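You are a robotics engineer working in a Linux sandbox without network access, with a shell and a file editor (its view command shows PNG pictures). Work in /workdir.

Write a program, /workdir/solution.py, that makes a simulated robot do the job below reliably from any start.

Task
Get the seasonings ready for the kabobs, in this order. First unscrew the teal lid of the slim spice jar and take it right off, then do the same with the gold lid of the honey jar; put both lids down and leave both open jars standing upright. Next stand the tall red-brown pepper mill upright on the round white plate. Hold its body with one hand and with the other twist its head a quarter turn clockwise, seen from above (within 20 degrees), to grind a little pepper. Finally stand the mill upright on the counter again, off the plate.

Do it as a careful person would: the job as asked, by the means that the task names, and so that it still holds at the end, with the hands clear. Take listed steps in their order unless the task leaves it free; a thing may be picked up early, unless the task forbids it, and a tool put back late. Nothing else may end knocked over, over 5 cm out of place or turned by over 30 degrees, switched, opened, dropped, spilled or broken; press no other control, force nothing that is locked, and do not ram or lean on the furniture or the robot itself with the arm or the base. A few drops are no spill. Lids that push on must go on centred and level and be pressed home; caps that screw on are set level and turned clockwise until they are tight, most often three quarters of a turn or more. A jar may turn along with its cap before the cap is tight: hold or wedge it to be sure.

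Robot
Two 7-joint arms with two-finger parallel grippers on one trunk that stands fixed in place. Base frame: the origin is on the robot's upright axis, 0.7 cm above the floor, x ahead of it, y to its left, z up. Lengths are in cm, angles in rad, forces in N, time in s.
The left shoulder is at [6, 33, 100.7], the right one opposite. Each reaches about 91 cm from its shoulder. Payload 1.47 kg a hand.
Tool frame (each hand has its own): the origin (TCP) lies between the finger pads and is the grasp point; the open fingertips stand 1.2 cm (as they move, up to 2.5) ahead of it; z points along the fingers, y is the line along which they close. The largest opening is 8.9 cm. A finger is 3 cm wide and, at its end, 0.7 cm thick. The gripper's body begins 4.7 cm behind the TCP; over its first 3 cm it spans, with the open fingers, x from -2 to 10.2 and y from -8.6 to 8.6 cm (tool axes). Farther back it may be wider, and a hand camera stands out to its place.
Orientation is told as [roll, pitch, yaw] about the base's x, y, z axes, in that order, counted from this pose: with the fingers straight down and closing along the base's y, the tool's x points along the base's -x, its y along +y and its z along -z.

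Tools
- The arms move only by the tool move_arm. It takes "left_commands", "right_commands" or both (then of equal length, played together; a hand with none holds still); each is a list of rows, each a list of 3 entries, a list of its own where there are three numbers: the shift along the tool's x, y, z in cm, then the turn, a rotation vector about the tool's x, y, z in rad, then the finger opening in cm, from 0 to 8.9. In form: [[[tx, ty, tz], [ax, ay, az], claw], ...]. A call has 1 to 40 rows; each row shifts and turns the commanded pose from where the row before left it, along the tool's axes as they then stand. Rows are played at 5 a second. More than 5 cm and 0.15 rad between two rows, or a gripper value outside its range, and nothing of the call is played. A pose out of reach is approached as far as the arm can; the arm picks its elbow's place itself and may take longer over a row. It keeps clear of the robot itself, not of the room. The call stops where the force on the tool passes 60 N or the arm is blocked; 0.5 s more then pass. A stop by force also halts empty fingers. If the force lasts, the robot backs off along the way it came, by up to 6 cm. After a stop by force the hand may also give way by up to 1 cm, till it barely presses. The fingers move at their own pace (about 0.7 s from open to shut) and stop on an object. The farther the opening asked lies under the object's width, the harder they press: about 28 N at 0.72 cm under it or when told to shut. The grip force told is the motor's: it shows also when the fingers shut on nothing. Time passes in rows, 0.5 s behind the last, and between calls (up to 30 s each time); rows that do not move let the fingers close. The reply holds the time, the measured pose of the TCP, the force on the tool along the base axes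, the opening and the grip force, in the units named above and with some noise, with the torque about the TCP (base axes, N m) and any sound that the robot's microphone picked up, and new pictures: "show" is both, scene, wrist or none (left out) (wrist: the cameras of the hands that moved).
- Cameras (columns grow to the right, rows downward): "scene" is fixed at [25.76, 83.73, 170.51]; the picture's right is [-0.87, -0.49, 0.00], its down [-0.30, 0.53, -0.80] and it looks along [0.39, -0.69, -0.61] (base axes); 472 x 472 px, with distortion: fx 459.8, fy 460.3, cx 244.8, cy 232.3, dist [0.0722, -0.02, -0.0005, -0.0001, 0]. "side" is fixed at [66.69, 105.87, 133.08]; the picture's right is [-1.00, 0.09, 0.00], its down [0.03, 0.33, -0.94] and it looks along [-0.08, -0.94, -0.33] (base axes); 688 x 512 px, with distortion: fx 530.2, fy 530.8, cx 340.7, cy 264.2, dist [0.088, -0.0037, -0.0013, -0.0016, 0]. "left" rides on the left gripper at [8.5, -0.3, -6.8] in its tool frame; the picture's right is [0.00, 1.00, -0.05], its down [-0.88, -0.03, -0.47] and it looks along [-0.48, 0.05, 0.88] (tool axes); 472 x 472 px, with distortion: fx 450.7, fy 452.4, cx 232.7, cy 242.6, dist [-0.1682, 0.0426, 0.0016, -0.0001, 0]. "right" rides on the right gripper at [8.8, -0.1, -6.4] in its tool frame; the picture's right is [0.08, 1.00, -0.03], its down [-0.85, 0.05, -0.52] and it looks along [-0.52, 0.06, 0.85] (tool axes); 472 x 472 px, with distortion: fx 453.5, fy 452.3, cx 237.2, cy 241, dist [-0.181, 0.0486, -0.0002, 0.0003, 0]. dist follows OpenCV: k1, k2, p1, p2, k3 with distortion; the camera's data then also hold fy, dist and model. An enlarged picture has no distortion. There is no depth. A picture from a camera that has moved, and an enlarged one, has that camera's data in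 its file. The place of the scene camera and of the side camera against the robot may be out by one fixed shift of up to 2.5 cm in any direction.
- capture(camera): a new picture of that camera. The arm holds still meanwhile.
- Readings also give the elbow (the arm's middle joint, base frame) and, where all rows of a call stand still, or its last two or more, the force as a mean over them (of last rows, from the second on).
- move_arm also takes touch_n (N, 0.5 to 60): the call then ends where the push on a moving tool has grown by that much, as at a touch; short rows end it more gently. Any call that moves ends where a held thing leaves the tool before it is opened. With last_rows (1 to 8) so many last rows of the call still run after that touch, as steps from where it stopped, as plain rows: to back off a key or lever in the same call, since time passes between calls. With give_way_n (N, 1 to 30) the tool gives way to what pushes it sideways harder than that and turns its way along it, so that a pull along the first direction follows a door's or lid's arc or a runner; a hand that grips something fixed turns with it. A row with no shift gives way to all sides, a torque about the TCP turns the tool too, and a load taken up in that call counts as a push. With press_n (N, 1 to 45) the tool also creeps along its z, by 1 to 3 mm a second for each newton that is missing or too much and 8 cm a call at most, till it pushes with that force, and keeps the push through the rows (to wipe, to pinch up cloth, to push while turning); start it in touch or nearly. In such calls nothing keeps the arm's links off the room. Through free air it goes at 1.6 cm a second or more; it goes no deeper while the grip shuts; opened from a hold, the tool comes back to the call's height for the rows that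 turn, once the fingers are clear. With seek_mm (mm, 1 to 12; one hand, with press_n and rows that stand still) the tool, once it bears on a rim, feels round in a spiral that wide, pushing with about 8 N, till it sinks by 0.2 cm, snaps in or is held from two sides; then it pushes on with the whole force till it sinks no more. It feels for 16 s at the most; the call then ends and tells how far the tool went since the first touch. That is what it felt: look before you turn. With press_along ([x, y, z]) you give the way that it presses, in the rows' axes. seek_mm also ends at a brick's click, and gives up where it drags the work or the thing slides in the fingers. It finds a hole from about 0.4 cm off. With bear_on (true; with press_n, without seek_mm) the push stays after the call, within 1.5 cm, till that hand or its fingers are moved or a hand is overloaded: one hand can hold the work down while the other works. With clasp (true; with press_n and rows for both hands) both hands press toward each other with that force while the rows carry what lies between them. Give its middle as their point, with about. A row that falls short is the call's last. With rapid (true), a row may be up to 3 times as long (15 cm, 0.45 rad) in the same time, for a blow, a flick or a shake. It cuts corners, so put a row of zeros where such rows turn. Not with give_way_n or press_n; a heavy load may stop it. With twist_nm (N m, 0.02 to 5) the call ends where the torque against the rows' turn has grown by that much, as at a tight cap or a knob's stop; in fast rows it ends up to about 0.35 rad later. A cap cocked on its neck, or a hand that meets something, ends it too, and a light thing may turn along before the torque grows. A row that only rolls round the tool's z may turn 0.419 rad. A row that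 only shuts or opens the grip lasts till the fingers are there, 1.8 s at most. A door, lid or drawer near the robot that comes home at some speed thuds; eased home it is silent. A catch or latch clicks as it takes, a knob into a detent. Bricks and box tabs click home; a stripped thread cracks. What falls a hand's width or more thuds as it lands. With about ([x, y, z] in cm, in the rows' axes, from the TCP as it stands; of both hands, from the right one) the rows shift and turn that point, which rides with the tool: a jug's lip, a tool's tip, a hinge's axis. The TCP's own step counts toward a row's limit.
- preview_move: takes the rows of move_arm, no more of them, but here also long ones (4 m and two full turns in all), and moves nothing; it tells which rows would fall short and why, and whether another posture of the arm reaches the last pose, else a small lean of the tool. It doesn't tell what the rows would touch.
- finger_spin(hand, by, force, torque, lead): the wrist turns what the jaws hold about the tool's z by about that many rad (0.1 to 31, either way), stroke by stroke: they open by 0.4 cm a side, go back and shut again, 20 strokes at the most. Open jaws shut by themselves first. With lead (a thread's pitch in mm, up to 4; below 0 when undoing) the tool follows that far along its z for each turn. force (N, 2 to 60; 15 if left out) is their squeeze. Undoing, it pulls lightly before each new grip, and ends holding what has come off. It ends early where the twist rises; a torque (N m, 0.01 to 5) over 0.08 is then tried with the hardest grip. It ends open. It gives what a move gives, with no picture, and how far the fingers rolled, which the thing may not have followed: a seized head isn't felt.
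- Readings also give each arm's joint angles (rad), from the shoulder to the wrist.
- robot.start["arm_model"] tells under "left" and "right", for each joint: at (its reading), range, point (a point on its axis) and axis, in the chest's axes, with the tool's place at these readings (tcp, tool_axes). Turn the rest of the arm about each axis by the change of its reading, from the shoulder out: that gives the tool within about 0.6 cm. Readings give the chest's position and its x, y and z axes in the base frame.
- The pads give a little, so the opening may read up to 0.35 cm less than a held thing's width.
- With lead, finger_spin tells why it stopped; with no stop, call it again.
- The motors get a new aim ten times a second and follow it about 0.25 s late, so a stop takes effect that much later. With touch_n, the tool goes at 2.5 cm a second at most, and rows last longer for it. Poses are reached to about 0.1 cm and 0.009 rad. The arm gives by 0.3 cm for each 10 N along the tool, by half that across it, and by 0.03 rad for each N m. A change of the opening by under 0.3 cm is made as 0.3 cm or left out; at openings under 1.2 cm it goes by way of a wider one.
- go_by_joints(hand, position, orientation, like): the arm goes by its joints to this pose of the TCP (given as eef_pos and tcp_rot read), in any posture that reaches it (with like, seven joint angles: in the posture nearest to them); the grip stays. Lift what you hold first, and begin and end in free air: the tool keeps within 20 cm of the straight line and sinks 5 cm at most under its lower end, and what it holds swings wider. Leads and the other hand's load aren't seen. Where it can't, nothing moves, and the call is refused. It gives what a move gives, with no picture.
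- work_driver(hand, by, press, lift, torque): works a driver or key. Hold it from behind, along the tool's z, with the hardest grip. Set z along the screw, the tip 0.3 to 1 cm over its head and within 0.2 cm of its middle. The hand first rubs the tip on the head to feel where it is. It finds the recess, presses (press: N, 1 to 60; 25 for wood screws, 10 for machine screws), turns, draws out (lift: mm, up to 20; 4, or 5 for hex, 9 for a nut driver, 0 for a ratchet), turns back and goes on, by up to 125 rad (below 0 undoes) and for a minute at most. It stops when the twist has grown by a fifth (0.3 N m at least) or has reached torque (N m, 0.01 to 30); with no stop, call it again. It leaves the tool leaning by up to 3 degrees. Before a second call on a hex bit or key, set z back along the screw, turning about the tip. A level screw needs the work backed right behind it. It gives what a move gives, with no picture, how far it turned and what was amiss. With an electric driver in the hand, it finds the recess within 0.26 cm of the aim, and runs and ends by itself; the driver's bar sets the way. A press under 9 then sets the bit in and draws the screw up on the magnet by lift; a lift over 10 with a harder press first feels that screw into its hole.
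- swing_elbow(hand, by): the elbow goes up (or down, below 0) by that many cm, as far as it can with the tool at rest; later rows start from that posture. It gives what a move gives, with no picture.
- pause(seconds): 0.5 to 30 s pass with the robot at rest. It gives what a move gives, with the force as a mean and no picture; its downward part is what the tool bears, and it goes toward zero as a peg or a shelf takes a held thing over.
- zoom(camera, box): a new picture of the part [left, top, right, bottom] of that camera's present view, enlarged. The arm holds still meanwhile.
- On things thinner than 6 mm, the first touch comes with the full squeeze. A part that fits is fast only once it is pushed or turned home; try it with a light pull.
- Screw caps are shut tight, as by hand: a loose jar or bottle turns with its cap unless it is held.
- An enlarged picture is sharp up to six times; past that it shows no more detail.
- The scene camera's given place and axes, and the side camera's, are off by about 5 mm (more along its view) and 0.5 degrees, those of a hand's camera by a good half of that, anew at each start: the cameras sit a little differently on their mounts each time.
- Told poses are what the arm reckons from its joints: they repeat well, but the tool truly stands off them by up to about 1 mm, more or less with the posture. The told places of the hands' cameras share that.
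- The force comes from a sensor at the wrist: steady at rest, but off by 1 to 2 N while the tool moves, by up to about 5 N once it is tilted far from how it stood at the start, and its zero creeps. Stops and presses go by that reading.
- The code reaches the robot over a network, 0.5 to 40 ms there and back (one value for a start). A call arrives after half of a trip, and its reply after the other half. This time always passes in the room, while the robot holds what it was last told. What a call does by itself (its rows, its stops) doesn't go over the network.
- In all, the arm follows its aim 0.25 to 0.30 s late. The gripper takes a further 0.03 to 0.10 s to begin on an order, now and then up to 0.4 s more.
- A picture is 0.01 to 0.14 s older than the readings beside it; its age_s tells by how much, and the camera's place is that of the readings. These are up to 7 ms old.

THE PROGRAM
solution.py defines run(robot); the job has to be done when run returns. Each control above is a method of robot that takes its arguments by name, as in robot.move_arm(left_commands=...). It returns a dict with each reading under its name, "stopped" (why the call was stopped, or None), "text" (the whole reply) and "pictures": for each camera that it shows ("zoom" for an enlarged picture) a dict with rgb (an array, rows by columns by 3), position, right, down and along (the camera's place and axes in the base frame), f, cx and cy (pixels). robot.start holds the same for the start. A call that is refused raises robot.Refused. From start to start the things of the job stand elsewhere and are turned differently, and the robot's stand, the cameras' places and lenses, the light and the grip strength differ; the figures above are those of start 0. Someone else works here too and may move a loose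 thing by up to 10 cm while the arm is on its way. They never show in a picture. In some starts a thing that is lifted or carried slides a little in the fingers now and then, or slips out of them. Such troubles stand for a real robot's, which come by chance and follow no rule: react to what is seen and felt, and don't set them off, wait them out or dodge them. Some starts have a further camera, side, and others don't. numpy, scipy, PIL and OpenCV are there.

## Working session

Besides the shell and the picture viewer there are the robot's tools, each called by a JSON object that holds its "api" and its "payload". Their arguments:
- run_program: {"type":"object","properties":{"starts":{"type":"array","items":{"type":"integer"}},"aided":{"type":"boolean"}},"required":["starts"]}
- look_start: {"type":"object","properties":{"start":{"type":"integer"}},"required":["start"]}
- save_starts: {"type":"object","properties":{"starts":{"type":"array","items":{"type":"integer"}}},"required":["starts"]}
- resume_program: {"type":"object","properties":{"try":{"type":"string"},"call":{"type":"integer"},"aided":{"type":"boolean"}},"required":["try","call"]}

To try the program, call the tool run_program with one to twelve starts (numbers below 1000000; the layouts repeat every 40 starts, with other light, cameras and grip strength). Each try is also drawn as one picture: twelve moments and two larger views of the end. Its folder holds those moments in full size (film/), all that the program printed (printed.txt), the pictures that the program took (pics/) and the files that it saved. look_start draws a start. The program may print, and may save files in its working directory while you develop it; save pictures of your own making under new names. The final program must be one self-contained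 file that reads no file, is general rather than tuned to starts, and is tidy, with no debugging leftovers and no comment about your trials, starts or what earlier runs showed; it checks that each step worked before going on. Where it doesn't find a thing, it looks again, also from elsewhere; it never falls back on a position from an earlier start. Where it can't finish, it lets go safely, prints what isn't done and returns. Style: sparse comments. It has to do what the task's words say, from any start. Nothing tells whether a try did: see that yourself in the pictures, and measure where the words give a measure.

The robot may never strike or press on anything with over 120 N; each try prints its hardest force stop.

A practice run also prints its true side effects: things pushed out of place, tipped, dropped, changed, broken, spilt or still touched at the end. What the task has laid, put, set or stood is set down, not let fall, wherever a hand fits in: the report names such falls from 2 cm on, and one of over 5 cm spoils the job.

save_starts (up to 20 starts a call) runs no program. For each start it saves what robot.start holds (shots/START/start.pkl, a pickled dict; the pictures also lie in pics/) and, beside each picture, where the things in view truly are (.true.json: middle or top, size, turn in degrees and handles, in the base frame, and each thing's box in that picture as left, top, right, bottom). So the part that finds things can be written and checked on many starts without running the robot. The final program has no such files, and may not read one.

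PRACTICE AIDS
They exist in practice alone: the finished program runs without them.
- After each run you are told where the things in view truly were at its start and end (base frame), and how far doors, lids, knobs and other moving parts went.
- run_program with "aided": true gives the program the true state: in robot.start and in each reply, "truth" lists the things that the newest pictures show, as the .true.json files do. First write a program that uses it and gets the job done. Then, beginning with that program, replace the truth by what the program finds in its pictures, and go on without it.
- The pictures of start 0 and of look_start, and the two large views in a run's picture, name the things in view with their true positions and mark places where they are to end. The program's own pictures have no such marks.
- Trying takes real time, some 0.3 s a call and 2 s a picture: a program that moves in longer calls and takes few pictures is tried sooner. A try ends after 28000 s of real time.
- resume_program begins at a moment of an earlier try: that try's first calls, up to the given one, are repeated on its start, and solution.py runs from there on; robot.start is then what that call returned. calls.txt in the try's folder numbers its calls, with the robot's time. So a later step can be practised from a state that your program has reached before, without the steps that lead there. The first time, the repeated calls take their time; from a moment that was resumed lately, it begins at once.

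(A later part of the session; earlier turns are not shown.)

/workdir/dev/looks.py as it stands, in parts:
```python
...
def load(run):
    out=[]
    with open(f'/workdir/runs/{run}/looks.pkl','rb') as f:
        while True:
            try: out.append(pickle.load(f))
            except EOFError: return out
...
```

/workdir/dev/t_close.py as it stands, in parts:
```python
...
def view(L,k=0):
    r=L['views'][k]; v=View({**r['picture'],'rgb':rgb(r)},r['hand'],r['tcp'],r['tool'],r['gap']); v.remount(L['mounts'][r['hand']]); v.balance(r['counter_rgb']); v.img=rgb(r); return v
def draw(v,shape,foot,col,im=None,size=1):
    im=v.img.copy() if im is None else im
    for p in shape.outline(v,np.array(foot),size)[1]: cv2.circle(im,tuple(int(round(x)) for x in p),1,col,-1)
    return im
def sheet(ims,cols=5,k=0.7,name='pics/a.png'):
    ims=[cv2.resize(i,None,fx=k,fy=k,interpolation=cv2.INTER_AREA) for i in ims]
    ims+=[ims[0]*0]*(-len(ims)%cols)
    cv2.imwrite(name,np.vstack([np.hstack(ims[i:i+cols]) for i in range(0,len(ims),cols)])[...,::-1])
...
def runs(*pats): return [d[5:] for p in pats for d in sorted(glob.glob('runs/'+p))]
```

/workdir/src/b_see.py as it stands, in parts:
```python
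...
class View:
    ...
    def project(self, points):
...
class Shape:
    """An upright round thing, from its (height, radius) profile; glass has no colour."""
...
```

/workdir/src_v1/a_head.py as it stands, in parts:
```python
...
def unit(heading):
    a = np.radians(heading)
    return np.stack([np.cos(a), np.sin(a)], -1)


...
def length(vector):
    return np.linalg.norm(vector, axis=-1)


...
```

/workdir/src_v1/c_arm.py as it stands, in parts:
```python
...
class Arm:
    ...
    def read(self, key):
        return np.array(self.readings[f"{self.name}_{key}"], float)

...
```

```bash
cd /workdir && cat dev/build.sh dev/log.py dev/keep.py dev/fix.py dev/t_close.py dev/t_fit.py dev/v_fit.py dev/looks.py dev/t_plan.py dev/lg.sh; ls runs/009_start1 shots | head -80; nproc
```

```text
#!/bin/bash
cd /workdir
if [ "$1" = "final" ]; then cat src/[a-e]_*.py > solution.py; else cat src/[a-e]_*.py dev/log.py $@ > solution.py; fi
python -m py_compile solution.py && wc -l solution.py


# ---- development logging
import time as _time
_R = {}
def _f(v): return '(' + ' '.join('%.1f' % x for x in np.ravel(v)) + ')'
def _f2(v): return '(' + ' '.join('%.2f' % x for x in np.ravel(v)) + ')'
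_LOG = open('log.txt', 'w')
def _log(*a):
    print('%6.1f' % _R.get('time', 0), *a, file=_LOG, flush=True)
_print = print
def _say(*a):
    _log('##', *a); _print('%.0f' % _R.get('time', 0), *a)
_call = Arm.call
_T = {}
_N = [0]
def _logged_call(self, control, **kw):
    try:
        r = _call(self, control, **kw)
    except Setback as e:
        _log('REFUSED', control, e); raise
    _N[0] += 1
    _R.update({k: v for k, v in r.items() if k == 'time'})
    for t in (r.get('truth') or []):
        if isinstance(t, dict) and 'name' in t: _T[t['name']] = t
    if control == 'capture':
        _log('#%d' % _N[0], self.name, 'capture')
    else:
        n = len(kw.get(self.name + '_commands', []))
        _log('#%d' % _N[0], self.name[0], control[:4], n, {k: v for k, v in kw.items() if k.endswith('_n') or k.endswith('_nm')} or '', _f2(self.pose), 'gap %.2f' % self.read('finger_gap'),
             'F', _f(self.read('wrist_force')), 'T', _f2(self.read('torque')), 'q', _f(self.read('joint angles')), r.get('stopped') or '',
             ' '.join(l for l in r['text'].split('\n') if 'sound' in l.lower() or 'heard' in l.lower()))
    return r
Arm.call = _logged_call
_NAMES = {'spice jar': 'spice jar', 'honey jar': 'honey jar', 'pepper mill': 'pepper mill', 'plate': 'side plate'}
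_locate = Job.locate
def _logged_locate(self, thing, *a, **k):
    ok = _locate(self, thing, *a, **k)
    t = _T.get(_NAMES.get(thing.name))
    _log('   locate', thing.name, ok, _f2(thing.xy) if thing.xy is not None else None, 'ERR ' + _f2(thing.xy - t['centre'][:2]) if t and ok and 'centre' in t else '', 'z %.2f' % self.counter.z)
    return ok
Job.locate = _logged_locate
_fit = Shape.fit
def _logged_fit(self, views, foot):
    r = _fit(self, views, foot)
    _log('      fit', self.colour, 'share %.2f' % r[0], _f2(r[1]), 'dz %.2f' % (r[1][2] - foot[2]), 'size %.3f' % r[2])
    return r
Shape.fit = _logged_fit
_next = Job.next_plan
def _logged_next(self):
    t0 = _time.process_time()
    p = _next(self)
    if p is not None and p.details:
        d = p.details
        _say('plan', p.step, 'c%.0f' % p.cost, d[0].name, d[1].name, 'h%.1f p%d' % (d[2].height, d[2].pitch), d[3], _f(d[0].xy), _f(np.reshape(d[4], (-1, 2))[-1]) if len(d) > 4 else '', 'cpu %.0f' % (_time.process_time() - t0))
    return p
Job.next_plan = _logged_next

import pickle as _pickle
_vinit = View.__init__
def _keep_init(self, picture, hand, tcp, tool, gap):
    _vinit(self, picture, hand, tcp, tool, gap)
    self.raw = dict(picture={**{k: v for k, v in picture.items() if k != 'rgb'}, 'png': cv2.imencode('.png', np.asarray(picture['rgb'], np.uint8))[1]}, hand=hand, tcp=tcp, tool=tool, gap=gap)
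View.__init__ = _keep_init
_bal = View.balance
def _keep_bal(self, rgb):
    _bal(self, rgb); self.raw['counter_rgb'] = rgb
View.balance = _keep_bal
_locate2 = Job.locate
_KEEP = open('looks.pkl', 'wb')
def _keep_locate(self, thing, views, *a, **k):
    prior = thing.xy
    ok = _locate2(self, thing, views, *a, **k)
    t = _T.get(_NAMES.get(thing.name))
    if len(views) == 1 or thing is self.spice:
        _pickle.dump(dict(name=thing.name, lidded=bool(thing.lid), prior=prior, floor=thing.floor, args=a, z=self.counter.z, mounts=dict(self.counter.mounts), inward=self.counter.inward, edge=self.counter.edge,
                          views=[v.raw for v in views], truth=dict(_T), known={x.name: x.xy for x in self.things}, opened=[j.name for j in (self.spice, self.honey) if not j.lid], time=_R.get('time'), ok=ok, xy=thing.xy), _KEEP); _KEEP.flush()
    if _FIX and t and thing.mark[0] is not None and (not ok or length(thing.xy - t['centre'][:2]) > 0.6):
        _say('TRUTH USED', thing.name, ok, _f(thing.xy) if ok else '', _f(t['centre']))
        thing.xy = np.array(t['centre'][:2]); ok = True
    return ok
Job.locate = _keep_locate
_FIX = False
_FIX = True
import sys,glob,time
sys.path.insert(0,'dev')
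from looks import load,rgb
from types import SimpleNamespace as NS
import pickle
exec(''.join(open(f).read() for f in sorted(glob.glob('src/[a-e]_*.py'))))
START=pickle.load(open('shots/0/start.pkl','rb'))
NAMES={'spice jar':'spice jar','honey jar':'honey jar','pepper mill':'pepper mill','plate':'side plate'}
def view(L,k=0):
    r=L['views'][k]; v=View({**r['picture'],'rgb':rgb(r)},r['hand'],r['tcp'],r['tool'],r['gap']); v.remount(L['mounts'][r['hand']]); v.balance(r['counter_rgb']); v.img=rgb(r); return v
def draw(v,shape,foot,col,im=None,size=1):
    im=v.img.copy() if im is None else im
    for p in shape.outline(v,np.array(foot),size)[1]: cv2.circle(im,tuple(int(round(x)) for x in p),1,col,-1)
    return im
def sheet(ims,cols=5,k=0.7,name='pics/a.png'):
    ims=[cv2.resize(i,None,fx=k,fy=k,interpolation=cv2.INTER_AREA) for i in ims]
    ims+=[ims[0]*0]*(-len(ims)%cols)
    cv2.imwrite(name,np.vstack([np.hstack(ims[i:i+cols]) for i in range(0,len(ims),cols)])[...,::-1])
def label(im,t): cv2.putText(im,t,(4,22),0,.7,(255,255,255),2); return im
def grey(x): return np.repeat((x.clip(0,1)*255).astype(np.uint8)[...,None],3,2)
def runs(*pats): return [d[5:] for p in pats for d in sorted(glob.glob('runs/'+p))]
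exec(open('dev/t_close.py').read())
SP=Shape(None,[(0.1,2.0),(0.4,2.13),(7.0,2.13),(8.0,1.6),(9.9,1.6)]); HO=Shape(None,[(0.1,3.2),(0.6,3.47),(6.6,3.47),(7.8,2.6),(9.5,2.6)])
J=Job(NS(start=START))
def one(run):
    out=[]
    for i,L in enumerate(load(run)):
        vs=[view(L,k) for k in range(len(L['views']))]
        K=J.counter; K.z,K.inward,K.edge=L['z'],L['inward'],L['edge']
        for th in J.things[:4]:
            t=L['truth'].get(NAMES[th.name]); op=th.name in L['opened']
            if not t: continue
            d=np.array(t['centre'])-vs[0].eye
            if len(vs)==1 and not(th.name==L['name'] and d@vs[0].axes[:,2]/length(d)>0.87 or op and d@vs[0].axes[:,2]/length(d)>0.93): continue
            th.floor=0.65*(th is J.mill and t['foot_top_z'][0]-L['truth']['long counter']['top'][2]>0.3) if 'long counter' in L['truth'] else L['floor']*(th is J.mill)
            sh,h=th.mark
            if op: sh,h=(SP if th is J.spice else HO),0
            P=K.xy[::4,::4].reshape(-1,2); dd=K.depth(P); P=P[(dd>0)&(dd<45)]
            if len(vs)==1: c=t['centre'][:2]+np.random.default_rng(i).uniform(-.5,.5,2); P=np.vstack([c,P[length(P-c)<(13 if not op else 6)]])
            t0=time.process_time(); C=list(sh.candidates(vs,at_height(P,K.z+h)))
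            out.append((run,i,L['time'],th.name+' open'*op+' plate'*(th.floor>0)+' survey'*(len(vs)>1),length(d),[(v,s,length(f[:2]-t['centre'][:2]),f[2]-K.z-h,z) for v,s,f,z in C],time.process_time()-t0))
    return out
if __name__=='__main__':
    from multiprocessing import Pool
    with Pool(2) as p: R=sum(p.map(one,runs(*sys.argv[1:])),[])
    pickle.dump(R,open('/tmp/fits.pkl','wb'))
    np.set_printoptions(precision=2,suppress=True,linewidth=200)
    for n in sorted({r[3] for r in R}):
        Q=[r for r in R if r[3]==n]; T=[];F=[]
        for r in Q:
            good=[c for c in r[5] if c[2]<1]; g=max(good,key=lambda c:c[1]) if good else (0,0,9,0,1); T.append(g)
            bad=[c for c in r[5] if c[2]>=1]; b=max(bad,key=lambda c:c[1]) if bad else (0,0,9,0,1); F.append(b)
            if g[2]>0.4 or b[1]>g[1]-0.1: print('    !',r[0],r[1],r[2],'d%.0f'%r[4],np.array(g),np.array(b))
        T=np.array(T);F=np.array(F); pc=lambda x,q:np.percentile(x,q)
        print(n,len(Q),'votes',pc(T[:,0],[0,10,50]),'score',pc(T[:,1],[0,10,50]),'err',pc(T[:,2],[50,90,100]),'dz %.2f size %.3f'%(np.median(T[:,3]),np.median(T[:,4])),'FALSE votes',pc(F[:,0],[100]),'score',pc(F[:,1],[90,100]),'cpu %.1f'%np.mean([r[6] for r in Q]))
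import sys; A=sys.argv[1:]; sys.argv=['x']; src=open('dev/t_fit.py').read(); exec(src[:src.index("if __name__")])
ims=[]
for a in A:
    run,i,n=a.split(':'); L=load(run)[int(i)]; th=[t for t in J.things if t.name.startswith(n)][0]; t=L['truth'][NAMES[th.name]]
    vs=[view(L,k) for k in range(len(L['views']))]; th.floor=L['floor']*(th is J.mill); sh,h=th.mark
    if th.name in L['opened']: sh,h=(SP if th is J.spice else HO),0
    foot=np.r_[t['centre'][:2],L['z']+h]; s,f,z=sh.fit(vs,foot); print(a,sh.votes(vs,foot[None]) if sh.colour else '',s,f-foot,z,t['size'])
    for v in sorted(vs,key=lambda v:length(v.project(foot)-236))[:2]:
        d=length(v.eye-foot); c=v.project(foot+[0,0,sh.heights.mean()]); k=400/(max(3*sh.radii.max(),1.3*np.ptp(sh.heights))*450/d); M=np.array([[k,0,200-k*c[0]],[0,k,200-k*c[1]]])
        im=cv2.warpAffine(v.img,M,(400,400),flags=cv2.INTER_CUBIC)
        for ft,sz,col in((foot,t['size'][0]/19.2 if th is J.plate else 1,(0,255,0)),(f,z,(255,0,255))):
            for p in sh.outline(v,ft,sz)[1]: cv2.circle(im,tuple(int(round(x)) for x in M@[*p,1]),1,col,-1)
        ims+=[label(im,a[9:]),cv2.warpAffine(grey(v.likeness(sh.colour or 'red'))//2+(grey(length(np.moveaxis(v.edges(450/d),0,-1)))*[.5,0,0]).astype(np.uint8),M,(400,400))]
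sheet(ims,6,.8)
import pickle,sys,numpy as np,cv2
def load(run):
    out=[]
    with open(f'/workdir/runs/{run}/looks.pkl','rb') as f:
        while True:
            try: out.append(pickle.load(f))
            except EOFError: return out
def rgb(v): return cv2.imdecode(v['picture']['png'],1)
if __name__=='__main__':
    for run in sys.argv[1:]:
        last={}; print(run)
        for L in load(run):
            s=''
            for n in('spice jar','honey jar','pepper mill','side plate'):
                t=L['truth'].get(n)
                if t and (n not in last or np.linalg.norm(np.subtract(t['centre'],last[n]))>0.5): s+=f" {n[:6]}{t['centre']}y{t['yaw']}"; last[n]=t['centre']
            if s: print('  ',L['time'],s)
import sys,pickle,glob,time,json,types
from types import SimpleNamespace as NS
src=''.join(open(f).read() for f in sorted(glob.glob('src/[a-e]_*.py')))
exec(src)
def layout(s):
    T={}
    for f in glob.glob(f'shots/{s%40}/pics/*.true.json'):
        for t in json.load(open(f))['things']: T[t['name']]=t
    return T
def setup(s):
    T=layout(s); J=Job(NS(start=pickle.load(open(f'shots/{s%40}/start.pkl','rb')))); K=J.counter; c=T['long counter']
    K.z=c['top'][2]; K.inward=unit(c['yaw']); K.edge=K.inward@c['top'][:2]-35.15; u=unit(c['yaw']+90)
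    d=K.depth(K.xy); a=(K.xy-c['top'][:2])@u
    K.bare=(d>0)&(d<27)&(abs(a)<66)&(np.hypot(d-39,a+9.2)>13)&~((a<-47)&(d>22))
    for t,n in zip(J.things,('spice jar','honey jar','pepper mill','side plate')): t.xy=np.array(T[n]['centre'][:2])
    J.plate.radius=T['side plate']['size'][0]/2
    if s>=40:
        rng=np.random.default_rng(s)
        for t in J.things:
            for _ in range(200):
                xy=t.xy+rng.uniform(0,10)*unit(rng.uniform(0,360))
                if min(t.radius+1,7)<K.depth(xy)<26-t.radius and abs((xy-c['top'][:2])@u)<58 and all(length(xy-o.xy)>o.radius+t.radius+1.5 for o in J.things if o is not t): t.xy=xy; break
    K.chart(J.things); J.planner=Planner(K,J.arms,J.things,J.mill,J.plate); return J
def put(arm,pose,gap):
    arm.readings[arm.name+'_eef_pos']=pose[:3]; arm.readings[arm.name+'_tcp_rot']=Rotation.from_matrix(tool_axes(pose)@FINGERS_DOWN).as_euler('xyz'); arm.readings[arm.name+'_finger_gap']=gap
def sim(s):
    J=setup(s); P=J.planner; log=[]; t0=time.time(); f=lambda xy:'%d,%d'%tuple(np.round(xy))
    for i in range(18):
        p=J.next_plan()
        if p is None: break
        if not np.isfinite(p.cost): log.append('FAIL:'+p.step); break
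        t,arm,g,sk=p.details[:4]; nm={'spice jar':'S','honey jar':'H','pepper mill':'M','plate':'P'}.get(t.name,'LID'); A=arm.name[0]
        if nm in'SH' and not t.lid: nm+='OPEN'
        if p.step=='carry': t.xy=p.details[4][-1]; log.append(f'{nm}>{f(t.xy)}({A}{g.pitch}/{sk})')
        elif p.step=='slide':
            if J.plate_home is None: J.plate_home=t.xy
            t.xy=p.details[4]; log.append(f'P>{f(t.xy)}')
        elif p.step=='grind': J.ground=90; log.append(f'G({A}{sk},{p.details[4][0]},c{p.cost:.0f})')
        else:
            tu=P.other(arm); h=P.grip_pose(arm,g,sk,t.xy); put(arm,h,g.width); put(tu,P.lid_way(tu,t,t.xy,h[3])[-1]+change(z=2.5),2*t.lid.radius)
            r=P.lid_route(tu,tu.pose,arm.spheres(h,g.width),t,P.besides(t),J.grinding_room()).details; x=''
            if not len(r): log.append('FAIL:lid'); break
            t.lid.xy=r[-1][:2]; J.things.append(t.lid); t.lid=None; log.append(f'U{nm}({A}{sk},c{p.cost:.0f}){x}{f(r[-1][:2])}')
    else: log.append('FAIL:loop')
    return f'{s} {time.time()-t0:.0f}s n{len(log)} '+' '.join(log)
if __name__=='__main__':
    from multiprocessing import Pool
    with Pool(2) as p:
        for r in p.imap(sim,eval(sys.argv[1])): print(r,flush=True)
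#!/bin/bash
# lg.sh run t0 t1
awk -v a=$2 -v b=$3 '$1>=a && $1<=b' /workdir/runs/$1/log.txt | grep -v -e capture -e '  fit ' | sed -e 's/ q ([^)]*)//' -e 's/stopped in row/row/' -e 's/the force on the tool changed by as much as was asked.*/TOUCH/' -e "s/{'\(.....\)_n': \([0-9.]*\)}/\1\2/" -e 's/ move / /' | cut -c1-${4:-170}
runs/009_start1:
calls.txt
film
film.png
log.txt
looks.pkl
pics
printed.txt
solution.py

shots:
0
1
10
11
12
13
14
15
16
17
18
19
2
20
21
22
23
24
25
26
27
28
29
3
30
31
32
33
34
35
36
37
38
39
4
5
6
7
8
9
2
```

View /workdir/start0/pics/000_scene.png

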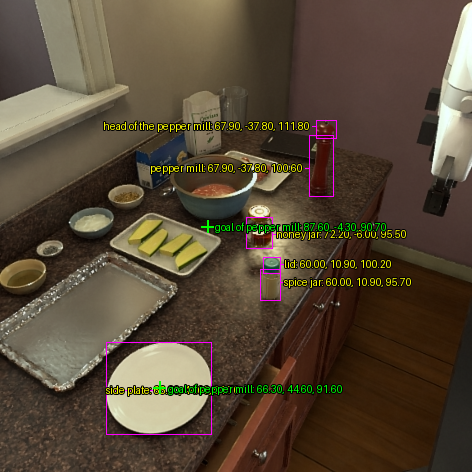

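```bash
cd /workdir && export OMP_NUM_THREADS=1 OPENBLAS_NUM_THREADS=1 && time python dev/t_fit.py '009_*' 2>&1 | tail -60
```

```text
    ! 009_start2 9 160.0 d17 [ 0.28  0.59  0.41 -0.15  1.  ] [ 0.21  0.16  4.81 -0.04  1.  ]
    ! 009_start2 12 224.7 d29 [ 0.42  0.57  0.47 -0.06  0.99] [ 0.19  0.29  5.43 -0.05  0.99]
    ! 009_start2 13 226.7 d17 [ 0.31  0.6   0.53 -0.05  1.  ] [0 0 9 0 1]
    ! 009_start2 14 229.4 d12 [ 0.57  0.68  0.42 -0.19  0.99] [ 0.31  0.26  1.52 -0.04  1.  ]
    ! 009_start9 8 130.6 d12 [ 0.78  0.5   0.38 -0.15  0.99] [ 0.41  0.41 10.65 -0.    1.  ]
honey jar 42 votes [0.27 0.43 0.79] score [0.5  0.53 0.64] err [0.16 0.37 0.53] dz -0.15 size 0.992 FALSE votes [0.72] score [0.36 0.48] cpu 0.1
honey jar open 7 votes [0.6 0.6 0.6] score [0.42 0.45 0.53] err [0.12 0.19 0.21] dz -0.04 size 1.000 FALSE votes [0.56] score [0.45 0.46] cpu 0.3
    ! 009_start1 0 38.1 d45 [0 0 9 0 1] [ 0.59  0.19  7.02 -0.    1.  ]
    ! 009_start3 0 35.1 d44 [0 0 9 0 1] [ 0.53  0.29 34.19 -0.    1.  ]
honey jar survey 8 votes [0.   0.   0.71] score [0.   0.   0.65] err [0.21 9.   9.  ] dz -0.00 size 0.990 FALSE votes [0.64] score [0.34 0.37] cpu 0.2
pepper mill 20 votes [0.3  0.7  0.76] score [0.63 0.64 0.72] err [0.11 0.19 0.31] dz -0.04 size 1.000 FALSE votes [0.59] score [0.3  0.44] cpu 0.1
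    ! 009_start2 21 311.9 d14 [0.6  0.68 0.47 0.   1.  ] [ 0.58  0.66  1.5  -0.01  1.  ]
    ! 009_start2 23 346.8 d18 [0 0 9 0 1] [ 0.53  0.22  2.57 -0.21  1.  ]
    ! 009_start3 21 307.4 d15 [ 0.58  0.69  0.31 -0.09  1.  ] [ 0.66  0.64  1.38 -0.01  1.  ]
    ! 009_start4 21 301.7 d15 [ 0.42  0.69  0.41 -0.04  1.  ] [ 0.59  0.63  1.43 -0.01  1.  ]
    ! 009_start6 17 284.0 d15 [0.64 0.68 0.4  0.   1.  ] [ 0.63  0.65  1.44 -0.06  1.  ]
pepper mill plate 39 votes [0.   0.43 0.57] score [0.   0.57 0.65] err [0.11 0.36 9.  ] dz -0.06 size 0.996 FALSE votes [0.66] score [0.59 0.66] cpu 0.1
pepper mill survey 8 votes [0.73 0.78 0.81] score [0.75 0.76 0.77] err [0.1  0.26 0.26] dz 0.00 size 1.000 FALSE votes [0.53] score [0.19 0.21] cpu 2.3
    ! 009_start1 12 237.3 d21 [0.73 0.53 0.91 0.04 0.95] [0.52 0.05 5.73 0.   1.01]
    ! 009_start2 17 276.2 d47 [ 0.76  0.62  0.43 -0.29  1.  ] [ 0.5   0.06  9.31 -0.04  0.97]
    ! 009_start2 24 364.3 d46 [ 0.67  0.51  0.42 -0.06  0.97] [0.54 0.09 8.69 0.   1.02]
    ! 009_start25 14 239.7 d22 [ 0.6   0.64  0.48 -0.01  0.98] [ 0.42  0.04 13.69  0.    0.99]
    ! 009_start6 28 399.9 d22 [0.68 0.54 0.56 0.29 0.98] [0.55 0.19 1.02 0.06 1.03]
plate 49 votes [0.12 0.67 0.76] score [0.46 0.58 0.7 ] err [0.1  0.34 0.91] dz 0.01 size 1.004 FALSE votes [0.7] score [0.19 0.48] cpu 0.1
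    ! 009_start1 0 38.1 d49 [0.81 0.29 0.65 0.15 0.99] [ 0.71  0.3  31.74 -0.04  0.96]
    ! 009_start25 0 33.9 d56 [ 0.86  0.43  0.61 -0.11  1.05] [ 0.87  0.38 36.08 -0.04  0.96]
    ! 009_start6 0 33.8 d57 [0.84 0.46 0.47 0.19 1.  ] [ 0.84  0.35 93.22  0.04  0.96]
plate survey 8 votes [0.81 0.81 0.87] score [0.29 0.39 0.66] err [0.22 0.62 0.65] dz 0.05 size 1.000 FALSE votes [0.89] score [0.37 0.38] cpu 0.6
spice jar 40 votes [0.27 0.77 0.83] score [0.64 0.78 0.84] err [0.13 0.21 0.25] dz -0.11 size 0.996 FALSE votes [0.33] score [0.2  0.53] cpu 0.1
    ! 009_start25 12 174.1 d20 [0.6  0.35 0.1  0.11 1.  ] [0.55 0.39 4.49 0.   1.  ]
    ! 009_start6 20 344.8 d43 [0.6  0.49 0.11 0.04 1.01] [ 0.51  0.55  6.31 -0.04  0.99]
spice jar open 16 votes [0.6 0.6 0.6] score [0.35 0.39 0.55] err [0.1  0.28 0.38] dz 0.04 size 1.004 FALSE votes [0.56] score [0.48 0.55] cpu 0.3
spice jar survey 8 votes [0.79 0.8  0.86] score [0.78 0.79 0.81] err [0.12 0.18 0.21] dz -0.05 size 0.996 FALSE votes [0.39] score [0.26 0.37] cpu 0.4
real	0m32.004s
user	0m57.336s
sys	0m2.855s
```

```bash
cd /workdir && cat dev/carries.py | head -40; python dev/carries.py '009_*' | cut -c1-200; python dev/looks.py 009_start2 009_start5 | cut -c1-170
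```

```text
import sys,re,glob
for d in sorted(sum([glob.glob('runs/'+a) for a in sys.argv[1:]],[])):
    L=[l for l in open(d+'/log.txt') if '  fit' not in l and 'capture' not in l and 'locate' not in l and 'TRUTH' not in l]
    for i,l in enumerate(L):
        if '## plan carry' in l:
            rows=[]
            for m in L[i+1:]:
                if '##' in m: break
                g=re.search(r'^\s*([\d.]+).*\(([-\d. ]+)\) gap ([\d.]+) F \(([-\d. ]+)\)',m)
                if g: rows.append((float(g[1]),float(g[2].split()[2]),float(g[3]),float(g[4].split()[2]),'touch' in m))
            k=[j for j in range(1,len(rows)) if rows[j][2]<rows[j-1][2]-1.5 and abs(rows[j][1]-rows[j-1][1])<.3]
            if k:
                r=rows[k[-1]:]
                print(d[9:],' '.join(l.split()[5:10]),'|',' '.join('%+.1f/%.2f/%+.1f%s'%(x[1]-r[0][1],x[2],x[3]-r[0][3],'T'*x[4]) for x in r))
start1 spice jar left h10.7 p68 | +0.0/3.89/+0.0 +1.2/3.89/-0.8 +1.3/3.89/-0.4 +0.0/3.89/+0.4T +0.0/6.86/+0.2
start1 honey jar right h4.6 p25 | +0.0/6.83/+0.0 +1.4/6.83/-3.8 +1.3/6.83/-3.8 +0.0/6.83/-2.5T +0.0/8.88/-0.5
start1 pepper mill right h16.3 p25 | +0.0/4.39/+0.0 +1.2/4.39/-2.9 +3.2/4.32/-3.6 +0.8/4.29/-2.1T +0.9/7.23/+0.7
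start1 pepper mill left h11.5 p14 | +0.0/4.03/+0.0 +2.7/4.16/-3.1 +1.0/4.03/+6.8 +0.9/3.99/-0.2T +0.9/6.96/+0.2
start2 spice jar left h4.6 p25 | +0.0/4.28/+0.0 +1.3/4.28/-2.6 +1.4/4.28/-2.9 +0.0/4.28/-0.8T +0.0/7.31/-0.1
start2 honey jar right h10.7 p50 | +0.0/5.96/+0.0 +1.4/5.96/-3.4 +1.3/5.96/-3.2 +0.0/5.96/-2.8T -0.0/8.83/-0.5
start2 pepper mill left h16.3 p25 | +0.0/4.39/+0.0 +1.3/4.39/-2.8 +3.1/4.39/-2.8 +0.6/4.39/-0.3T +0.6/7.31/+0.0
start2 pepper mill left h11.5 p14 | +0.0/4.00/+0.0 +2.8/4.00/-2.5 +0.6/4.00/-2.2 -0.6/4.00/-0.7T -0.6/7.04/-0.1
start25 spice jar left h4.6 p25 | +0.0/4.23/+0.0 +1.2/4.23/-0.6 +1.3/4.23/-0.8 -0.0/4.23/+0.0T -0.0/7.25/-0.1
start25 spice jar left h4.6 p25 | +0.0/4.23/+0.0 +1.4/4.23/-0.8 +1.2/4.23/-0.4 +0.0/4.23/+0.9T -0.0/7.25/+0.5
start25 honey jar left h4.6 p25 | +0.0/6.88/+0.0 +1.1/6.88/-4.5 +1.4/6.83/-5.0 +0.1/6.83/-3.2T +0.1/8.88/-0.5
start25 honey jar left h4.6 p25 | +0.0/6.92/+0.0 +1.3/6.92/-4.9 +1.2/6.88/-4.1 +0.1/6.88/-2.2T +0.1/8.83/+0.4
start25 pepper mill left h11.5 p14 | +0.0/3.96/+0.0 +1.5/4.00/-0.2 +3.2/4.00/-1.5 +1.5/4.00/+0.2T +1.5/6.97/+0.9
start25 pepper mill left h11.5 p14 | +0.0/3.96/+0.0 +2.7/3.96/-2.0 +0.6/3.96/-2.6 +0.0/3.96/-0.3T +0.0/6.99/-0.1
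start3 spice jar left h10.7 p50 | +0.0/3.89/+0.0 +1.4/3.89/-1.9 +1.2/3.89/-1.9 +0.0/3.89/+0.2T +0.0/6.89/+0.1
start3 honey jar left h4.6 p25 | +0.0/6.72/+0.0 +1.2/6.72/-3.5 +1.4/6.72/-4.2 -0.0/6.72/-2.7T +0.0/8.88/-0.7
start3 pepper mill right h16.3 p25 | +0.0/4.31/+0.0 +1.2/4.31/-2.5 +3.4/4.28/-2.3 +0.8/4.28/+0.6T +0.8/7.25/+0.3
start3 pepper mill left h11.5 p14 | +0.0/4.00/+0.0 +2.6/4.00/-2.6 +2.7/3.92/-2.3 +0.0/3.92/-1.9T +0.1/6.89/+0.0
start3 pepper mill left h11.5 p14 | +0.0/4.00/+0.0 +2.5/4.00/-2.6 +0.6/4.00/-2.6 -0.7/3.92/-2.8T -0.5/6.89/-0.1
start4 spice jar left h4.6 p25 | +0.0/4.22/+0.0 +1.4/4.22/-1.0 +1.4/4.22/-1.0 -0.0/4.22/+0.5T -0.0/7.24/+0.1
start4 honey jar left h4.6 p25 | +0.0/6.77/+0.0 +1.1/6.77/-2.8 +1.3/6.77/-3.0 +0.0/6.77/-0.4T +0.0/8.87/-0.2
start4 pepper mill left h16.3 p25 | +0.0/4.39/+0.0 +1.4/4.39/-2.6 +3.1/4.39/-2.8 +0.8/4.39/-0.6T +0.8/7.31/-0.5
start4 pepper mill right h11.5 p14 | +0.0/4.05/+0.0 +2.5/4.05/-2.1 +2.6/4.05/-2.4 +0.0/4.05/+0.3T +0.0/7.07/+0.0
start4 pepper mill left h11.5 p14 | +0.0/4.01/+0.0 +2.7/4.01/-2.3 +0.6/4.01/-2.1 -0.6/4.01/+0.5T -0.6/7.04/+0.3
start5 spice jar right h4.6 p25 | +0.0/4.24/+0.0 +1.2/4.24/-2.1 +1.4/4.16/-1.8 +0.1/4.16/+0.0T +0.1/7.12/-0.1
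start5 honey jar left h10.7 p68 | +0.0/5.88/+0.0 +1.2/5.88/-4.3 +1.1/5.88/-5.0 +0.0/5.88/-3.0T +0.0/8.88/-0.1
start5 pepper mill right h11.5 p14 | +0.0/3.96/+0.0 +1.3/3.92/-2.5 +3.3/3.92/-2.4 +0.7/3.92/-0.1T +0.7/6.88/+0.0
start5 pepper mill right h11.5 p14 | +0.0/3.92/+0.0 +2.6/3.92/-3.0 +0.6/3.92/-2.4 -0.6/3.92/-0.7T -0.6/6.88/+0.0 +22.7/6.88/-0.4 +23.6/8.88/+1.5 +23.8/8.88/+1.5
start6 spice jar right h4.6 p25 | +0.0/4.28/+0.0 +1.4/4.28/-1.2 +1.1/4.28/-1.0 +0.0/4.28/+0.3T +0.0/7.28/+0.4
start6 honey jar right h10.7 p68 | +0.0/5.92/+0.0 +1.2/5.92/-4.5 +1.3/5.92/-4.4 +0.0/5.92/-2.5T +0.0/8.88/-0.1
start6 pepper mill left h16.3 p25 | +0.0/4.28/+0.0 +1.4/4.28/-2.8 +3.0/4.28/-2.9 +0.6/4.28/-2.5T +0.6/7.25/-0.2
start6 pepper mill left h11.5 p14 | +0.0/4.04/+0.0 +2.6/4.04/-2.8 +2.1/4.20/+14.8 +2.1/4.20/-0.1T +2.1/7.25/+0.1 +22.9/7.25/+0.3 +23.8/8.88/+1.6 +23.8/8.88/+1.5 +24.3/8.88/+2.8
start6 pepper mill right h11.5 p14 | +0.0/4.04/+0.0 +2.7/4.04/-2.9 +0.6/4.04/-2.7 -0.6/4.04/+0.0T -0.6/7.03/+0.0
start9 spice jar right h10.7 p50 | +0.0/3.91/+0.0 +1.2/3.91/-1.1 +1.3/3.91/-1.6 +0.0/3.91/-0.1T +0.0/6.92/-0.3
start9 pepper mill right h21.5 p68 | +0.0/5.62/+0.0 +1.1/5.62/-3.1 +3.1/5.62/-3.0 +0.6/5.62/-1.7T +0.6/8.59/+0.0
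start9 pepper mill left h11.5 p14 | +0.0/3.99/+0.0 +2.6/3.99/-3.1 +0.8/3.99/-3.2 -0.6/3.99/+0.0T -0.7/6.95/-0.1 +22.7/6.95/-0.5 +23.8/8.85/-0.2
009_start2
   33.7  spice [67.0, 4.4, 96.3]y-83.0 honey [65.7, -13.1, 96.1]y131.0 pepper[63.8, -24.5, 101.1]y112.0 side p[64.6, 32.3, 92.3]y77.0
   60.4  spice [59.7, -1.5, 96.3]y-90.0
   158.0  honey [55.3, -37.2, 96.1]y108.0
   215.4  honey [55.4, -37.8, 96.1]y108.0
   276.2  side p[67.1, 18.5, 92.3]y80.0
   309.4  pepper[67.0, 18.3, 101.7]y143.0
   364.3  pepper[72.0, 47.3, 101.1]y169.0
   380.1  side p[64.5, 33.4, 92.3]y81.0
009_start5
   35.2  spice [53.7, 17.5, 96.3]y-109.0 honey [70.5, 9.7, 96.1]y9.0 pepper[57.2, 5.4, 101.1]y57.0 side p[58.7, 36.1, 92.3]y-87.0
   65.1  spice [66.7, 21.4, 96.3]y-122.0
   156.1  honey [60.6, -13.5, 96.1]y-12.0
   243.9  pepper[58.8, 36.0, 101.7]y68.0
```

```bash
cd /workdir && export OMP_NUM_THREADS=1 OPENBLAS_NUM_THREADS=1 && cat > /tmp/a.py <<'E'
exec(open('dev/t_close.py').read())
import json
np.set_printoptions(precision=1,suppress=True,linewidth=200)
B=[]
for s in range(40):
    T={}
    for f in glob.glob(f'shots/{s}/pics/*.true.json'):
        for t in json.load(open(f))['things']: T[t['name']]=t
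    c=T['long counter']; inw=unit(c['yaw']); edge=inw@c['top'][:2]-35.15; u=unit(c['yaw']+90)
    if s==0: print([(n,round(np.dot(t['centre'][:2],inw)-edge),round((np.array(t['centre'][:2])-c['top'][:2])@u),t['size']) for n,t in T.items() if 'centre' in t and t['centre'][2]>90])
    b=[t for n,t in T.items() if 'mixing' in n]
    if b: b=b[0]; B.append([np.dot(b['centre'][:2],inw)-edge,(np.array(b['centre'][:2])-c['top'][:2])@u,*b['size']])
B=np.array(B); print(len(B),B.min(0),B.max(0))
ims=[]
for run in runs('009_*'):
    Ls=load(run); L=Ls[0]
    for h in('left','right'):
        a=np.array([v['counter_rgb'] for v in L['views'] if v['hand']==h]); b=np.array([l['views'][0]['counter_rgb'] for l in Ls[1:] if l['views'][0]['hand']==h])
        if len(b): print(run,h,np.median(a,0),'g',np.round(a[:,1]),np.round(b[:,1]), 'r/g %.2f'%np.median(a[:,0]/a[:,1]),np.round(100*np.percentile(b[:,0]/b[:,1],[0,50,100])))
    if run[-1] in '139':
        b=[t for n,t in L['truth'].items() if 'mixing' in n][0]
        vs=[view(L,k) for k in range(len(L['views']))]
        for v in sorted(vs,key=lambda v:length(v.project(np.array(b['centre']))-236))[:3]: ims.append(v.img)
sheet(ims,3,.7)
E
python /tmp/a.py
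```

```text
Traceback (most recent call last):
  File "/tmp/a.py", line 10, in <module>
    if s==0: print([(n,round(np.dot(t['centre'][:2],inw)-edge),round((np.array(t['centre'][:2])-c['top'][:2])@u),t['size']) for n,t in T.items() if 'centre' in t and t['centre'][2]>90])
                                                                                                                 ~^^^^^^^^
KeyError: 'size'
```

View /workdir/pics/a.png

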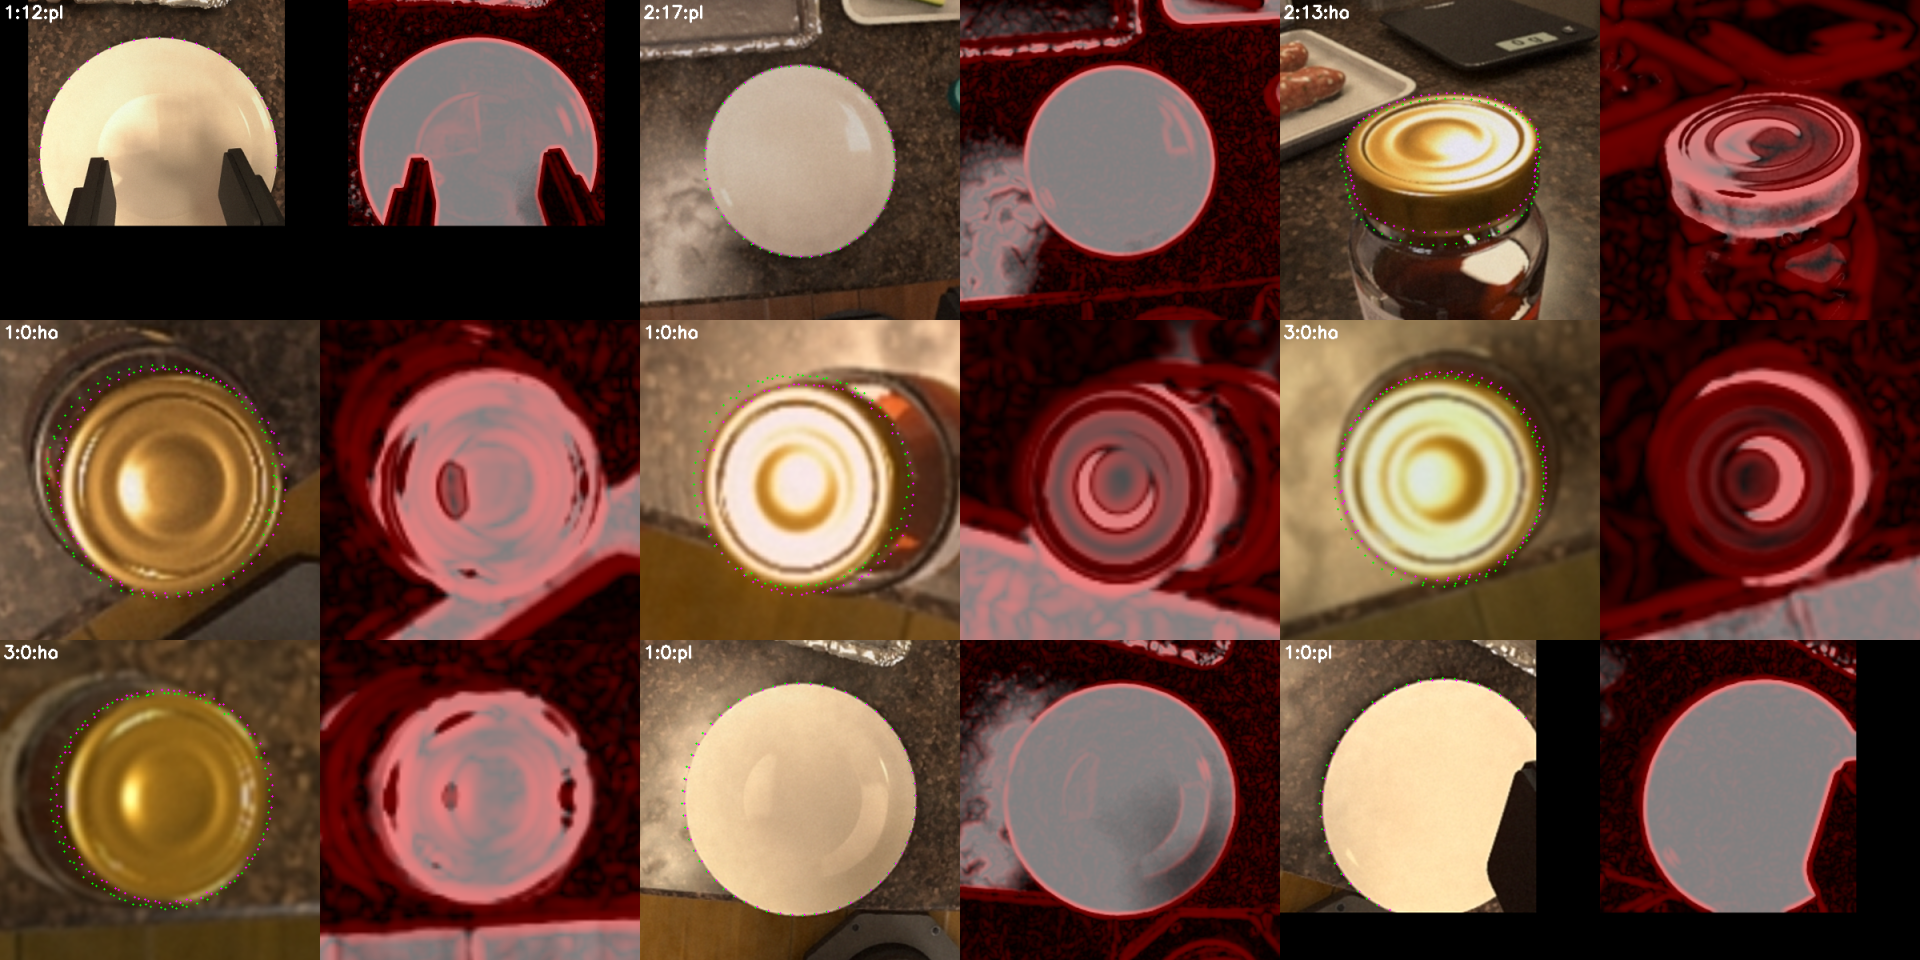

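```bash
cd /workdir && export OMP_NUM_THREADS=1 OPENBLAS_NUM_THREADS=1 && sed -i "s/if 'centre' in t and t\['centre'\]\[2\]>90/if 'centre' in t and 'size' in t and t['centre'][2]>90/" /tmp/a.py && python /tmp/a.py; ls -l pics/a.png
```

```text
[('spice jar', 8, 15, [4.3, 4.3, 10.0]), ('honey jar', 20, -2, [7.0, 7.0, 9.6]), ('pepper mill', 15, -34, [5.8, 5.8, 19.7]), ('side plate', 14, 49, [19.6, 19.3, 1.9]), ('lid', 8, 15, [3.9, 3.9, 1.8])]
2 [38.9 -9.3 25.2 25.2 11.5] [39.  -9.3 25.2 25.2 11.5]
009_start1 left [82.7 61.3 45.2] g [48. 59. 69. 75. 61.] [57. 48. 57. 64. 56. 64. 48. 57. 53. 48. 56. 54. 54. 48. 57.] r/g 1.36 [112. 137. 153.]
009_start1 right [80.2 56.7 37.9] g [62. 57. 56. 62. 53. 52. 58.] [53. 62. 60. 61. 58. 50. 47. 56. 61.] r/g 1.41 [138. 142. 171.]
-rw-r--r-- 1 agent agent 2230093 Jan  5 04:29 pics/a.png
Traceback (most recent call last):
  File "/tmp/a.py", line 21, in <module>
    b=[t for n,t in L['truth'].items() if 'mixing' in n][0]
      ~~~~~~~~~~~~~~~~~~~~~~~~~~~~~~~~~~~~~~~~~~~~~~~~~~^^^
IndexError: list index out of range
```

```bash
cd /workdir && export OMP_NUM_THREADS=1 OPENBLAS_NUM_THREADS=1 && cat >> dev/t_close.py <<'E'
def bowl_of(L):
    c=L['truth']['long counter']; return np.r_[c['top'][:2]+3.8*unit(c['yaw'])-9.3*unit(c['yaw']+90),L['z']]
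E
cat > /tmp/a.py <<'E'
exec(open('dev/t_close.py').read())
np.set_printoptions(precision=1,suppress=True,linewidth=200)
ims=[]
for run in runs('009_*'):
    Ls=load(run); L=Ls[0]
    for h in('left','right'):
        a=np.array([v['counter_rgb'] for v in L['views'] if v['hand']==h]); b=np.array([l['views'][0]['counter_rgb'] for l in Ls[1:] if l['views'][0]['hand']==h])
        if len(b): print(run,h,'g',np.round(np.percentile(a[:,1],[0,50,100])),np.round(np.percentile(b[:,1],[0,50,100])), 'r/g %.2f'%np.median(a[:,0]/a[:,1]),np.round(100*np.percentile(b[:,0]/b[:,1],[0,50,100])))
    if run[-1] in '139':
        vs=[view(L,k) for k in range(len(L['views']))]
        for v in sorted(vs,key=lambda v:length(v.project(bowl_of(L)+[0,0,11])-236))[:4]: ims.append(draw(v,Shape(None,[(11.4,12.6)]),bowl_of(L),(0,255,0)))
sheet(ims,4,.7)
E
python /tmp/a.py
```

```text
009_start1 left g [48. 61. 75.] [48. 56. 64.] r/g 1.36 [112. 137. 153.]
009_start1 right g [52. 57. 62.] [47. 58. 62.] r/g 1.41 [138. 142. 171.]
009_start2 left g [53. 55. 63.] [45. 56. 72.] r/g 1.37 [127. 136. 152.]
009_start2 right g [58. 60. 71.] [50. 53. 56.] r/g 1.34 [133. 142. 143.]
009_start25 left g [79. 94. 96.] [ 58.  81. 109.] r/g 1.27 [122. 128. 142.]
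009_start25 right g [73. 93. 93.] [62. 69. 76.] r/g 1.35 [141. 142. 143.]
009_start3 left g [54. 57. 64.] [ 54.  61. 131.] r/g 1.38 [115. 137. 146.]
009_start3 right g [53. 56. 58.] [46. 54. 58.] r/g 1.50 [148. 159. 167.]
009_start4 left g [61. 63. 75.] [49. 69. 82.] r/g 1.48 [138. 149. 172.]
009_start4 right g [61. 71. 80.] [61. 66. 68.] r/g 1.32 [141. 142. 152.]
009_start5 left g [40. 52. 55.] [42. 46. 63.] r/g 1.31 [125. 130. 131.]
009_start5 right g [49. 52. 53.] [44. 46. 51.] r/g 1.63 [167. 173. 179.]
009_start6 left g [55. 56. 63.] [52. 62. 82.] r/g 1.34 [122. 133. 153.]
009_start6 right g [46. 52. 56.] [45. 52. 61.] r/g 1.34 [124. 136. 141.]
009_start9 left g [62. 65. 68.] [54. 63. 68.] r/g 1.26 [123. 127. 136.]
009_start9 right g [45. 49. 56.] [44. 50. 55.] r/g 1.39 [136. 140. 148.]
```

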